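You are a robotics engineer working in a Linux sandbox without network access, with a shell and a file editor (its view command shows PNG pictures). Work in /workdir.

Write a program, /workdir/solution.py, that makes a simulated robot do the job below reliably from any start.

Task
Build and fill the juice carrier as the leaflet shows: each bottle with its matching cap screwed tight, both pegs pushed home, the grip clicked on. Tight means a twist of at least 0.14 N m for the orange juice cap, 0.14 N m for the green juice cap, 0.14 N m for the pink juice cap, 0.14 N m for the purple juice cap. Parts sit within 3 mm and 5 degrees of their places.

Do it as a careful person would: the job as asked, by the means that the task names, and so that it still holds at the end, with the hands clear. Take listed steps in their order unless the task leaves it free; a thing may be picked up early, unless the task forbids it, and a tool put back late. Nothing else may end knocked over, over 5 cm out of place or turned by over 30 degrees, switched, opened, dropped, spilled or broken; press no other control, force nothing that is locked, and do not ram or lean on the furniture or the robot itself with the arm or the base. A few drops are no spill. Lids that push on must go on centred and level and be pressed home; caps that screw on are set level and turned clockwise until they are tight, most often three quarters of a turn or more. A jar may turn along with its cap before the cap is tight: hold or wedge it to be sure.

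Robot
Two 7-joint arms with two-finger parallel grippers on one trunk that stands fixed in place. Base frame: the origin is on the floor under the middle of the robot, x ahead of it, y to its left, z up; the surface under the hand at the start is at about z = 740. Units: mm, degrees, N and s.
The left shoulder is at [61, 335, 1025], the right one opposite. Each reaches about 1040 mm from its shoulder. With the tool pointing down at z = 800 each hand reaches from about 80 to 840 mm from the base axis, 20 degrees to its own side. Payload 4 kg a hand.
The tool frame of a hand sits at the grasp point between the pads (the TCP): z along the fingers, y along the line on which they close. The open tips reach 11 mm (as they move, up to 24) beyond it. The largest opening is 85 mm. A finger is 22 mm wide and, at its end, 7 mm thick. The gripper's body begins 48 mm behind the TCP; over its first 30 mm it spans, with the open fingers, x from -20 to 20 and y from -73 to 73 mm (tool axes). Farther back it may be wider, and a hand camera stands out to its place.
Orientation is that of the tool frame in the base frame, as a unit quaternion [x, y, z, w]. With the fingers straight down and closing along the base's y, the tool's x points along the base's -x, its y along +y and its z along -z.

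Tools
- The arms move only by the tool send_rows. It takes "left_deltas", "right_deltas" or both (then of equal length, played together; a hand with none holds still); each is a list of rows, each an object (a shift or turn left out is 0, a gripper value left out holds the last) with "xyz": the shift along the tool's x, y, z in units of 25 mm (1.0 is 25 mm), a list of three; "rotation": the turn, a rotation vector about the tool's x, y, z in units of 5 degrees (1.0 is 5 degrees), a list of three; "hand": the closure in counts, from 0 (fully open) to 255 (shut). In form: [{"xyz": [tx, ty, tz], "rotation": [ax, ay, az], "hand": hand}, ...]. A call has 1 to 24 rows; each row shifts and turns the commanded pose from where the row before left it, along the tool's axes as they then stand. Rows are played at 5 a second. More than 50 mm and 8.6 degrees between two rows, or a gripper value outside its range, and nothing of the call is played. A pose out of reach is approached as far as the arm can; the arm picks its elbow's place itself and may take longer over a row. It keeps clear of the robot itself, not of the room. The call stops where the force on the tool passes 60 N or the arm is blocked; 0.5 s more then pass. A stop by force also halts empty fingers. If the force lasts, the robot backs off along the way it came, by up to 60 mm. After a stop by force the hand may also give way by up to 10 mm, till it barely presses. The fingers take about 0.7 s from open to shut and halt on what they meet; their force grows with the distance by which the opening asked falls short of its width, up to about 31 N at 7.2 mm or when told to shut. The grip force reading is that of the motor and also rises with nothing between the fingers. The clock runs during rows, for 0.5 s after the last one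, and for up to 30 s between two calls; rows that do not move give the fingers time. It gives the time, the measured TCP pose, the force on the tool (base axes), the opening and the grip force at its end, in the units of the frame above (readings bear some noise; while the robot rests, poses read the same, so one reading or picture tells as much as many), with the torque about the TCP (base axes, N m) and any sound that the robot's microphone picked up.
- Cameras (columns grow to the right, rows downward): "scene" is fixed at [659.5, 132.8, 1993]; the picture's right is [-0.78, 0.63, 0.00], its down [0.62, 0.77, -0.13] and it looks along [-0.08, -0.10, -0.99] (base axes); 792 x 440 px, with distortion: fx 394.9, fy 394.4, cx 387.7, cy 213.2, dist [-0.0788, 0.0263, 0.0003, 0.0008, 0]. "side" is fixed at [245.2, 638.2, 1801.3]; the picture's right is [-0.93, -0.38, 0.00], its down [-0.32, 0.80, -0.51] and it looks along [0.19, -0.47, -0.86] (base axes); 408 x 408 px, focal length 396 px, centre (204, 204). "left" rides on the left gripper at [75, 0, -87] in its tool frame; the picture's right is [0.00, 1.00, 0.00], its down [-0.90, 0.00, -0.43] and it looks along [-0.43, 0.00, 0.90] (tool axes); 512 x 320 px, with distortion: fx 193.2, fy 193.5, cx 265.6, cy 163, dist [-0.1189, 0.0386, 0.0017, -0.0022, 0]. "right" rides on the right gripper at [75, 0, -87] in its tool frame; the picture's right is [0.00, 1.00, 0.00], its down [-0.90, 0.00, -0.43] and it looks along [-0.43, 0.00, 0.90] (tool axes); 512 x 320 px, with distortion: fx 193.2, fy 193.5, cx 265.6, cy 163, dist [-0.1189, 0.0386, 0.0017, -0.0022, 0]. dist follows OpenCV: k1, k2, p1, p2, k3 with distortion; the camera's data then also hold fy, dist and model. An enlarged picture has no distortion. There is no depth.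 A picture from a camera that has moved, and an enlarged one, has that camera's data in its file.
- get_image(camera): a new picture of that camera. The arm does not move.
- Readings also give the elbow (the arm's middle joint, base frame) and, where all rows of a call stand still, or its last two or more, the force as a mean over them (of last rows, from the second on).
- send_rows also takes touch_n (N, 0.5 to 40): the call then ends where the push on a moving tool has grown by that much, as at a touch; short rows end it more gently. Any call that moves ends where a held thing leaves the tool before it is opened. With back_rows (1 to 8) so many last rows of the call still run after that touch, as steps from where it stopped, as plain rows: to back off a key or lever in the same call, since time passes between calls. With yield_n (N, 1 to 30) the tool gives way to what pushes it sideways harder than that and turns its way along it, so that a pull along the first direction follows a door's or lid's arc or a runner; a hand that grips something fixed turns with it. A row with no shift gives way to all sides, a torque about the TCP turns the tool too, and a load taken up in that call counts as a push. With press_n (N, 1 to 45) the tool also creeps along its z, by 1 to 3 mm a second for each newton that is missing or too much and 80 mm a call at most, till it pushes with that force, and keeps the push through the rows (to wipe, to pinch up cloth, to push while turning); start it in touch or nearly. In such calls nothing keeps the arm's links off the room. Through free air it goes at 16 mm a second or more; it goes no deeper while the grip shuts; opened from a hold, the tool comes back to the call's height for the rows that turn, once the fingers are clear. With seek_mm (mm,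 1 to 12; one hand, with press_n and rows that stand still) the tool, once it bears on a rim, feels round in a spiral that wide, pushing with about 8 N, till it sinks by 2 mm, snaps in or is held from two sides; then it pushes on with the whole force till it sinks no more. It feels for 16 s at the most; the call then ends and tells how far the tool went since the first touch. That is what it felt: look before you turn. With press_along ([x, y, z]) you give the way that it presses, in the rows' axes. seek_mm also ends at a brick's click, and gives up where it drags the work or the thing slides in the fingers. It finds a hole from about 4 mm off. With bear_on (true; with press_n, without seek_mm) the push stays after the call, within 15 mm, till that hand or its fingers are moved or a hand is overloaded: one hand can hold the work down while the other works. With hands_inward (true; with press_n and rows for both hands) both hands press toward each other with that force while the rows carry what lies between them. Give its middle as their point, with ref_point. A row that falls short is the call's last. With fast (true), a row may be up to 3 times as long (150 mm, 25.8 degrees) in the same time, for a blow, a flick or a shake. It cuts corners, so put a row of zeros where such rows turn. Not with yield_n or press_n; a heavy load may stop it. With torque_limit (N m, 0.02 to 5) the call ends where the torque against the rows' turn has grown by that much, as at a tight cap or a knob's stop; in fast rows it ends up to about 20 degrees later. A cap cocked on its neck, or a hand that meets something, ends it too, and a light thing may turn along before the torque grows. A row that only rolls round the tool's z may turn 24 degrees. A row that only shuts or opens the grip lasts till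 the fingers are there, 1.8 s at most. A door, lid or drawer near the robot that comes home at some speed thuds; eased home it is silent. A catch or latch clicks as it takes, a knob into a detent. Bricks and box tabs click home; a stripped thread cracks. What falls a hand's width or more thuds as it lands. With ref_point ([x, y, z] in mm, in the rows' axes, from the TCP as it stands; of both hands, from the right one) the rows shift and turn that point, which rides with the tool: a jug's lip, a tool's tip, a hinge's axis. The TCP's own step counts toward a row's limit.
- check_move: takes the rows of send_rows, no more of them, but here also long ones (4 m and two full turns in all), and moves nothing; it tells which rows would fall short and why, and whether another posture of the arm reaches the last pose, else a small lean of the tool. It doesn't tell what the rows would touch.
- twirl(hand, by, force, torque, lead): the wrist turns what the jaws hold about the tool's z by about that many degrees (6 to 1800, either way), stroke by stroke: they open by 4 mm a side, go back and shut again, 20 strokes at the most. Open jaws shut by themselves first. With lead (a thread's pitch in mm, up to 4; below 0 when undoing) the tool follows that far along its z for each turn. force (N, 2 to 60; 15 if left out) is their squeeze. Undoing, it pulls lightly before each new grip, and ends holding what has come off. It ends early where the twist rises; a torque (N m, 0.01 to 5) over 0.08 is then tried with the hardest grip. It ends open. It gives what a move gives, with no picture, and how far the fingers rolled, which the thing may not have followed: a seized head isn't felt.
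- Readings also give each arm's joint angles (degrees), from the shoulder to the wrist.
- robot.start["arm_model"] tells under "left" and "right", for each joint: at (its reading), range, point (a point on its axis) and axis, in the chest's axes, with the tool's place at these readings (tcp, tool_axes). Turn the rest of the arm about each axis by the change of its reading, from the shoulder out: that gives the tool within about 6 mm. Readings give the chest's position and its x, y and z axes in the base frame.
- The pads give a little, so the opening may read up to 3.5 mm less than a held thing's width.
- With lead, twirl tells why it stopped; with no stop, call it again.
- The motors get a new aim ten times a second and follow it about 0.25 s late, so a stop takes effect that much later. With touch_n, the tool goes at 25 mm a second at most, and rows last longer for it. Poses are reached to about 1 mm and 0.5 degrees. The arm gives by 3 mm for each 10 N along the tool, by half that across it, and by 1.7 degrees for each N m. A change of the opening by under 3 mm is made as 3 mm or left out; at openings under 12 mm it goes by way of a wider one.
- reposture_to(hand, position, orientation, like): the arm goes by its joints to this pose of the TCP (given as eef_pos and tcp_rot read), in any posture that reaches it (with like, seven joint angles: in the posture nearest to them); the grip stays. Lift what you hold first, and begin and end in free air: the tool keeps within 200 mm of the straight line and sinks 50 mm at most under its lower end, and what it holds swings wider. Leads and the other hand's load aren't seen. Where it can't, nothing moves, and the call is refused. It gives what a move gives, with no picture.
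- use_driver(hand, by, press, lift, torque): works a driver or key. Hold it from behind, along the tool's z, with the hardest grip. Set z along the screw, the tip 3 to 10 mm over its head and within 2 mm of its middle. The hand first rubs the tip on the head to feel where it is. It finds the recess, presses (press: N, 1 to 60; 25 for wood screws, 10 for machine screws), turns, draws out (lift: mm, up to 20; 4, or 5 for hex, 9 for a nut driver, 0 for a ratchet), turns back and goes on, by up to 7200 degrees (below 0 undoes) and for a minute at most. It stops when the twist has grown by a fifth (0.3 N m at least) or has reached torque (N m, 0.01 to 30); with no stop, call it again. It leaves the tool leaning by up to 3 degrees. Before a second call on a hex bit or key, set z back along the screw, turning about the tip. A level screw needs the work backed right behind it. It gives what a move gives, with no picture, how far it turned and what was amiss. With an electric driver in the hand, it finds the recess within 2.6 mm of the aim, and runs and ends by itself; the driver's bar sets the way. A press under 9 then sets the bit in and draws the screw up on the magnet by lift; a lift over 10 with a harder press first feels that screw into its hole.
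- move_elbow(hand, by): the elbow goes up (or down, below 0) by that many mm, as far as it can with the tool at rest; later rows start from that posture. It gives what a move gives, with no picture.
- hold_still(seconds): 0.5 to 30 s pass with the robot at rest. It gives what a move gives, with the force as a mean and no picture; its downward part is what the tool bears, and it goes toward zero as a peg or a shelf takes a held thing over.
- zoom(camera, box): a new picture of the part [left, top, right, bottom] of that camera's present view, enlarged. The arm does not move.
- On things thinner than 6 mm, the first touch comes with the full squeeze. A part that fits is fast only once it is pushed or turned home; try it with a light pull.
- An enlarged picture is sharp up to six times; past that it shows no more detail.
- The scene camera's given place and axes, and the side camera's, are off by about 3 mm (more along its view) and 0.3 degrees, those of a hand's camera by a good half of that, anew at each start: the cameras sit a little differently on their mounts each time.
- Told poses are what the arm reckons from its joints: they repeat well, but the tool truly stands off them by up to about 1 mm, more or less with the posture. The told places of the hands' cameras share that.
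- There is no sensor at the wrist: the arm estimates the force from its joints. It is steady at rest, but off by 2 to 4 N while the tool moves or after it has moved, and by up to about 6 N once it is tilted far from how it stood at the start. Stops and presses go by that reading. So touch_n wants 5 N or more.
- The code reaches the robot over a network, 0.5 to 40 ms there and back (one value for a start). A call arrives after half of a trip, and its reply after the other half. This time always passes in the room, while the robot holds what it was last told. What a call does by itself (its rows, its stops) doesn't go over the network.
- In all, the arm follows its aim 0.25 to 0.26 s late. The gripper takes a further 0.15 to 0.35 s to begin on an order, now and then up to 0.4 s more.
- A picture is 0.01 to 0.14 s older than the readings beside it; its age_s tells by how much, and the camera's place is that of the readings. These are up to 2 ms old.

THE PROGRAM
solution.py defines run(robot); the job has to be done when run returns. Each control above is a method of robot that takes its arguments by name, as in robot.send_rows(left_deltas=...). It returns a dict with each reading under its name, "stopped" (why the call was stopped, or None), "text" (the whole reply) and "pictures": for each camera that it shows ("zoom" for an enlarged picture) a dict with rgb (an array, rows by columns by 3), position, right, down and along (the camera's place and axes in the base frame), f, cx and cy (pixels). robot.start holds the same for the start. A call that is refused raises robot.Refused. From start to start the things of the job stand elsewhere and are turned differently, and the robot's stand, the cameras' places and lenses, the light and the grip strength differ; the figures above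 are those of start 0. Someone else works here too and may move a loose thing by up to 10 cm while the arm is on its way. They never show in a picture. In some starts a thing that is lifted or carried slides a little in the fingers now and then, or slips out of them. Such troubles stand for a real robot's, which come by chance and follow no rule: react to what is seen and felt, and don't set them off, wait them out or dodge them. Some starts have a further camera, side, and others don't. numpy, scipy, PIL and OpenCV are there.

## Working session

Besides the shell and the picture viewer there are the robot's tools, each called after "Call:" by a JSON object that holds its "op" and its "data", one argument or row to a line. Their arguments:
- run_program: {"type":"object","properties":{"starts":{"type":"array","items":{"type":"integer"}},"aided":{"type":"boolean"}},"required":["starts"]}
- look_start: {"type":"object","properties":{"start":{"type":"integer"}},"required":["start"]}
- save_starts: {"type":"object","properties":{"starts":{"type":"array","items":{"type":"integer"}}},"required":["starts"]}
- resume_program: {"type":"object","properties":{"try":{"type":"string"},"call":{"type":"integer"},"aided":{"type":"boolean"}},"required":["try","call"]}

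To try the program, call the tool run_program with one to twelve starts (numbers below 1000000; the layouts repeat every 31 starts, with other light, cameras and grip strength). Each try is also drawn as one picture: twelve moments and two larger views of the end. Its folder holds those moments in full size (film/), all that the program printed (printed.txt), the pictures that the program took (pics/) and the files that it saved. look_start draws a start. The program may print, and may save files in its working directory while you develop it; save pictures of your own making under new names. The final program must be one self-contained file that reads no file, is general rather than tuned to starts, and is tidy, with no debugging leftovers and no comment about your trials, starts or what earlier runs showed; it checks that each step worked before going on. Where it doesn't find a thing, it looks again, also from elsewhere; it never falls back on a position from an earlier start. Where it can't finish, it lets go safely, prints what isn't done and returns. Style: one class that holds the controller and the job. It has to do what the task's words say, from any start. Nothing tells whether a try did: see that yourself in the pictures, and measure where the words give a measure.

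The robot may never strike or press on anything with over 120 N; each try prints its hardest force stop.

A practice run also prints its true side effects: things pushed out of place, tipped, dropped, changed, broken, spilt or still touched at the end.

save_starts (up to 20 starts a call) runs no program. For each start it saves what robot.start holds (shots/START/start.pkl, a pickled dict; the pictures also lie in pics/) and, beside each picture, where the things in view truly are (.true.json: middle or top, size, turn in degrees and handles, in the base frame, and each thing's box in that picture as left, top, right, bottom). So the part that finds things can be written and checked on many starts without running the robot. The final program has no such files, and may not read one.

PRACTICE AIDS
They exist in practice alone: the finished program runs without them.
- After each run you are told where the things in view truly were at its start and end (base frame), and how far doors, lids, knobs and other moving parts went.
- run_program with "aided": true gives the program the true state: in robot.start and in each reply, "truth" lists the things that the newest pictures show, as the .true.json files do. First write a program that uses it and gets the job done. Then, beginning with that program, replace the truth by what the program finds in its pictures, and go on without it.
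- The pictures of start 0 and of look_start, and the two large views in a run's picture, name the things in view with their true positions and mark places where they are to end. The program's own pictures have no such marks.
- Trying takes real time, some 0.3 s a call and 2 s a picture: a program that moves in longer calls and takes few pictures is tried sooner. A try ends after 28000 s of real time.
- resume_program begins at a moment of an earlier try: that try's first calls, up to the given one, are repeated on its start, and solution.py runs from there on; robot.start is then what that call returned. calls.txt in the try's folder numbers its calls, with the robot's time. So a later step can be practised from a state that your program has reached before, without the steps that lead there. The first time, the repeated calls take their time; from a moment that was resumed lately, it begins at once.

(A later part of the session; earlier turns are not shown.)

View /workdir/tmp/verify0.png

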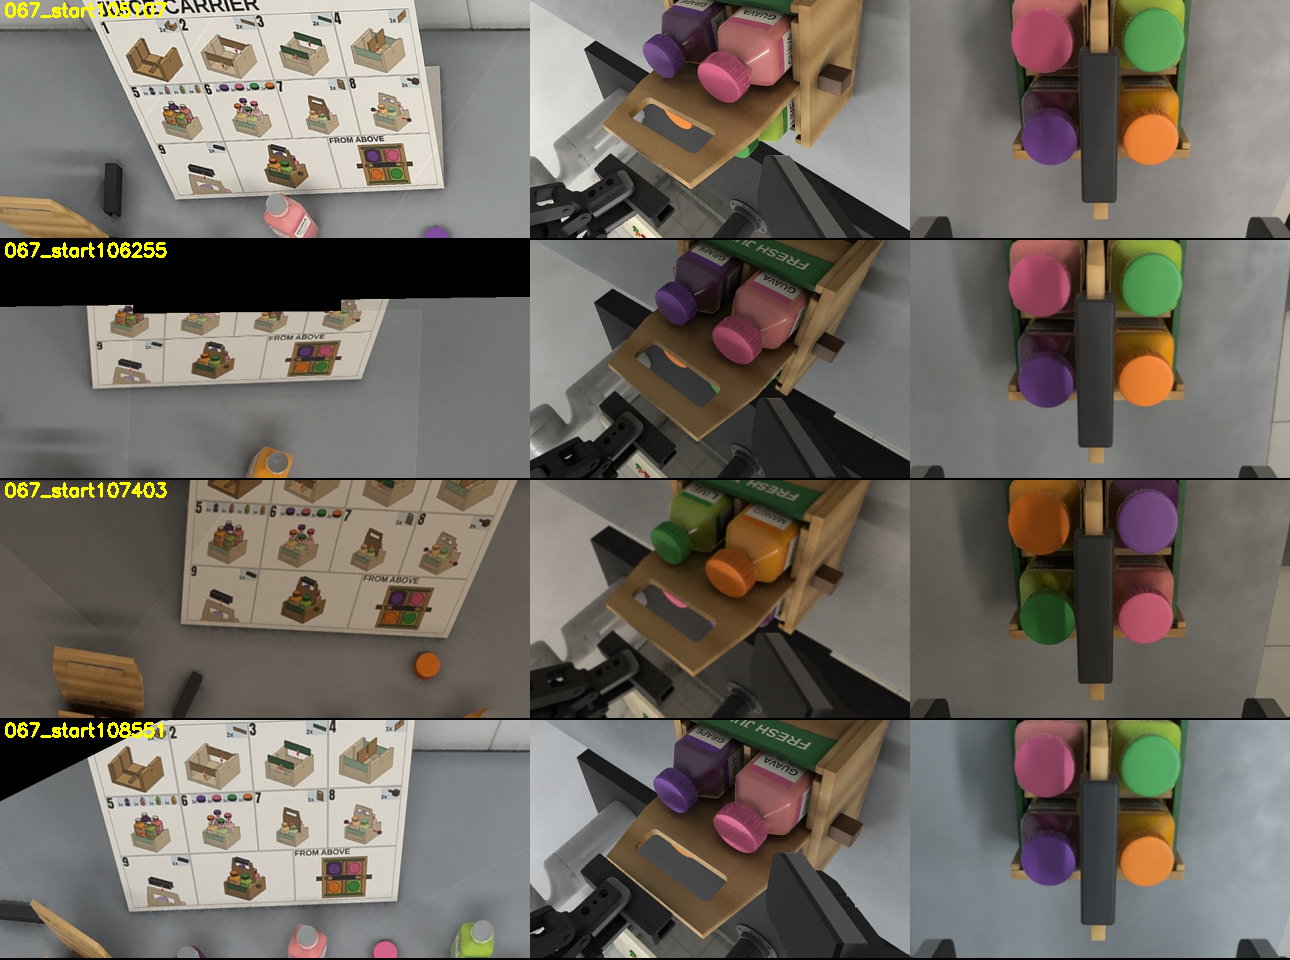

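View /workdir/tmp/verify1.png

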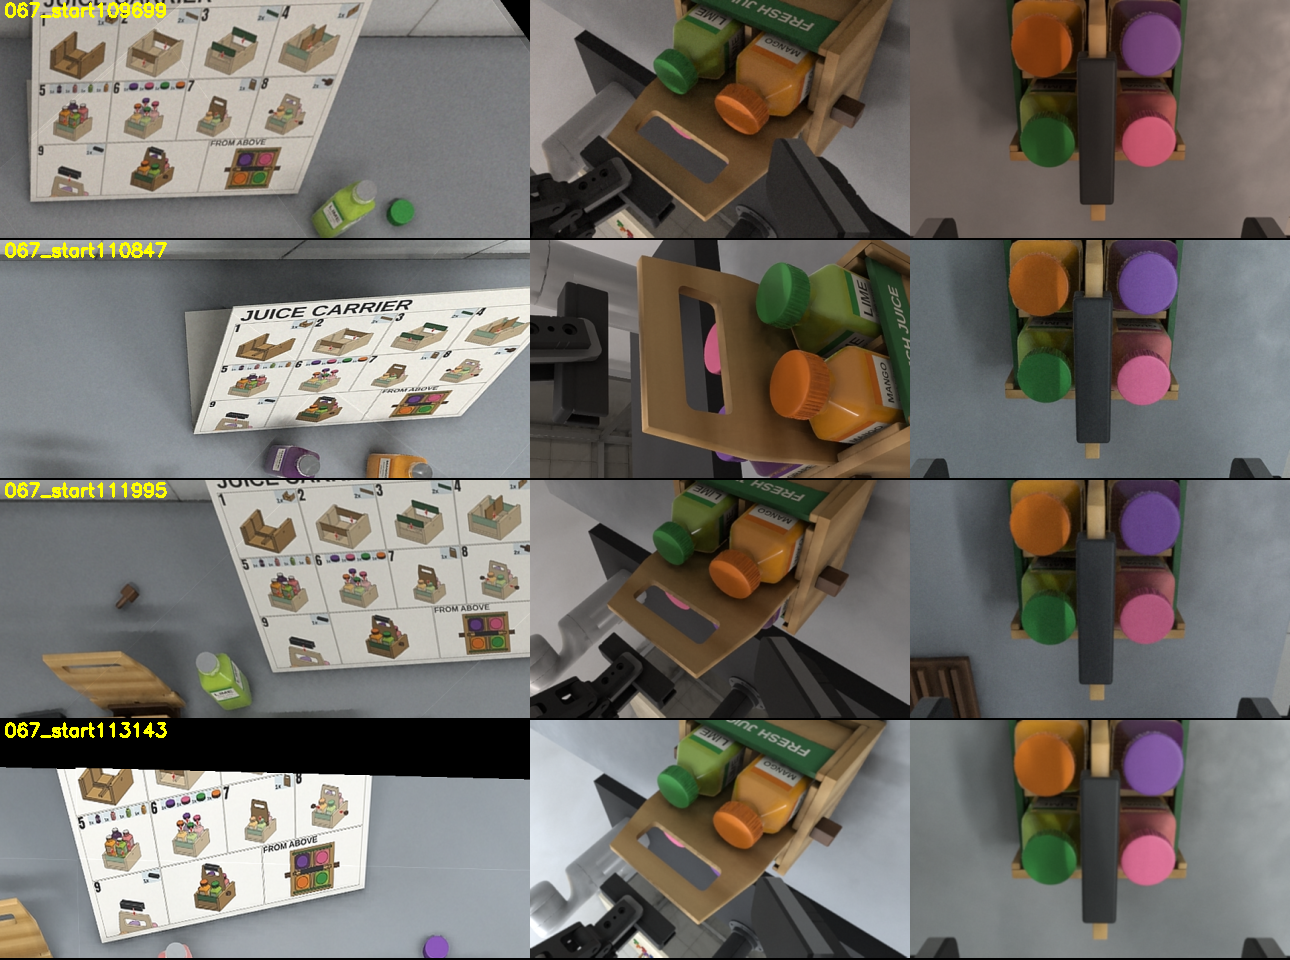

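View /workdir/tmp/verify2.png

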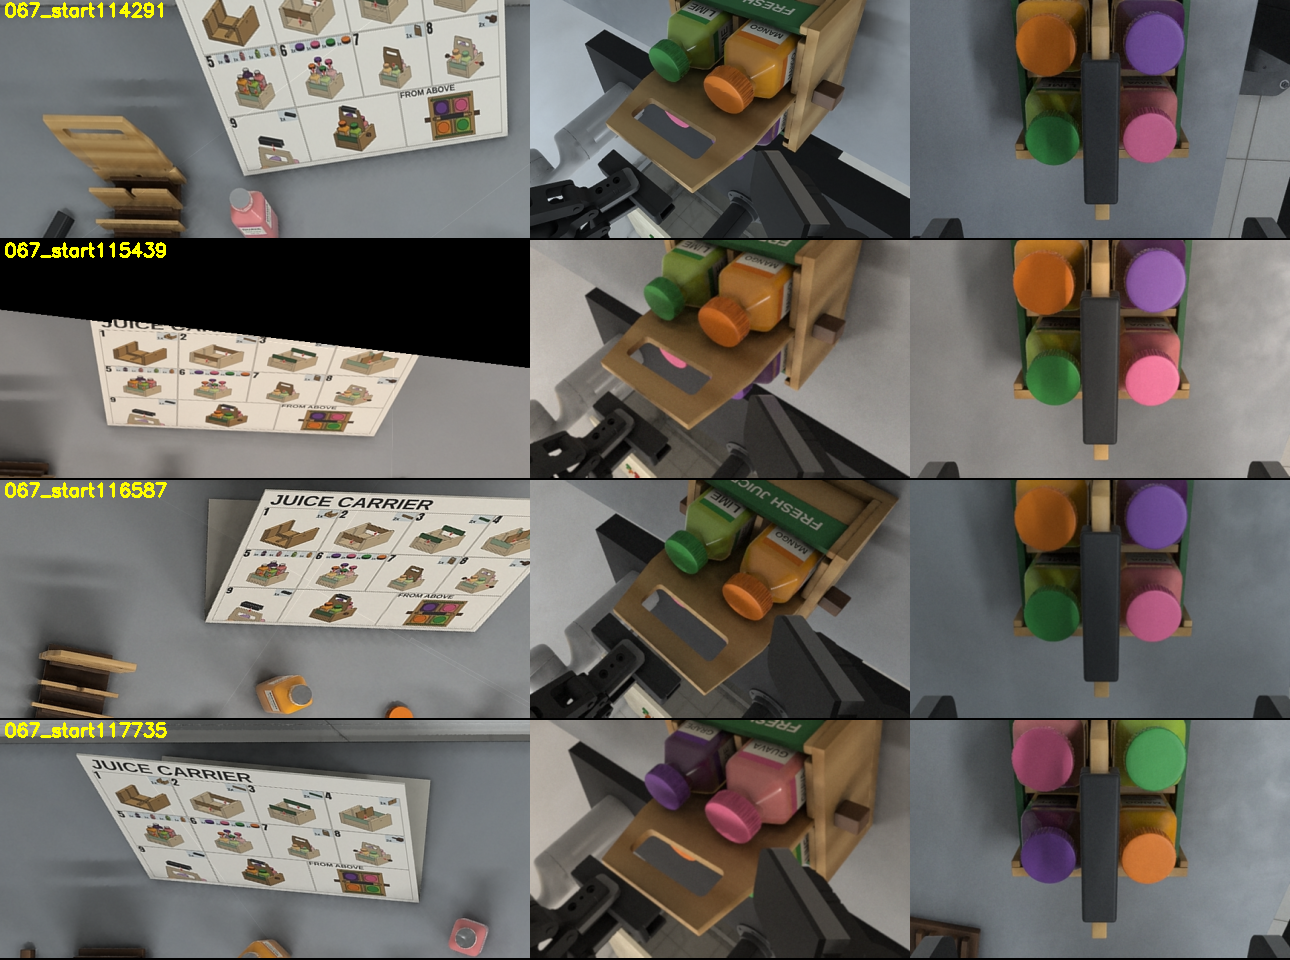

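View /workdir/runs/067_start111995/film.png

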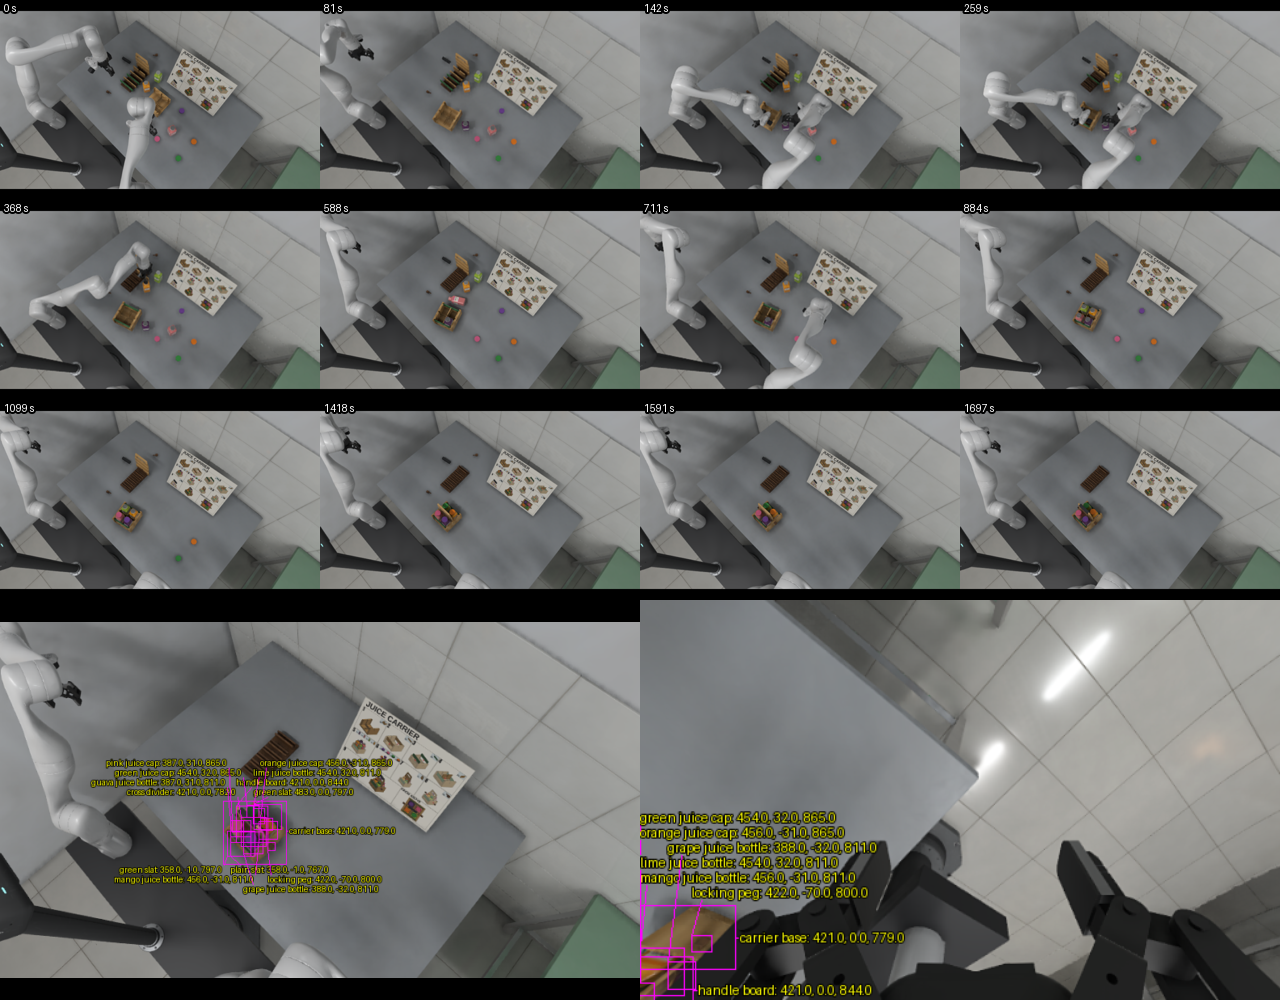

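```bash
cd /workdir; cmp solution.py tmp/solution_run067.py && python3 lint.py; grep -n "^class \|print(" solution.py; grep -niE "trial|debug|todo|start [0-9]|earlier run|\.seen\(|\.hunted\(" solution.py; head -4 solution.py; ls runs/067_start105107; grep -n "twirl" runs/067_start105107/calls.txt | cut -c1-220; for d in runs/067_*; do echo -n "$d twirls: "; grep -c twirl $d/calls.txt; done
```

```text
ok 2263
959:class CarrierJob:
2233:            print(f"{title}: {trouble}")
2258:        print(f"Not done: {', '.join(left)}." if left else "The carrier is built and filled.")
"""Builds and fills the juice carrier.

Lengths are in mm, angles in degrees, forces in N. A pose is a 4x4 matrix in the robot's base frame.
"""
calls.txt
film
film.png
pics
printed.txt
solution.py
376:376 734.1 s twirl
416:416 837.6 s twirl
455:455 947.4 s twirl
495:495 1062.3 s twirl
runs/067_start105107 twirls: 4
runs/067_start106255 twirls: 4
runs/067_start107403 twirls: 4
runs/067_start108551 twirls: 4
runs/067_start109699 twirls: 4
runs/067_start110847 twirls: 4
runs/067_start111995 twirls: 4
runs/067_start113143 twirls: 4
runs/067_start114291 twirls: 4
runs/067_start115439 twirls: 4
runs/067_start116587 twirls: 4
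runs/067_start117735 twirls: 4
```

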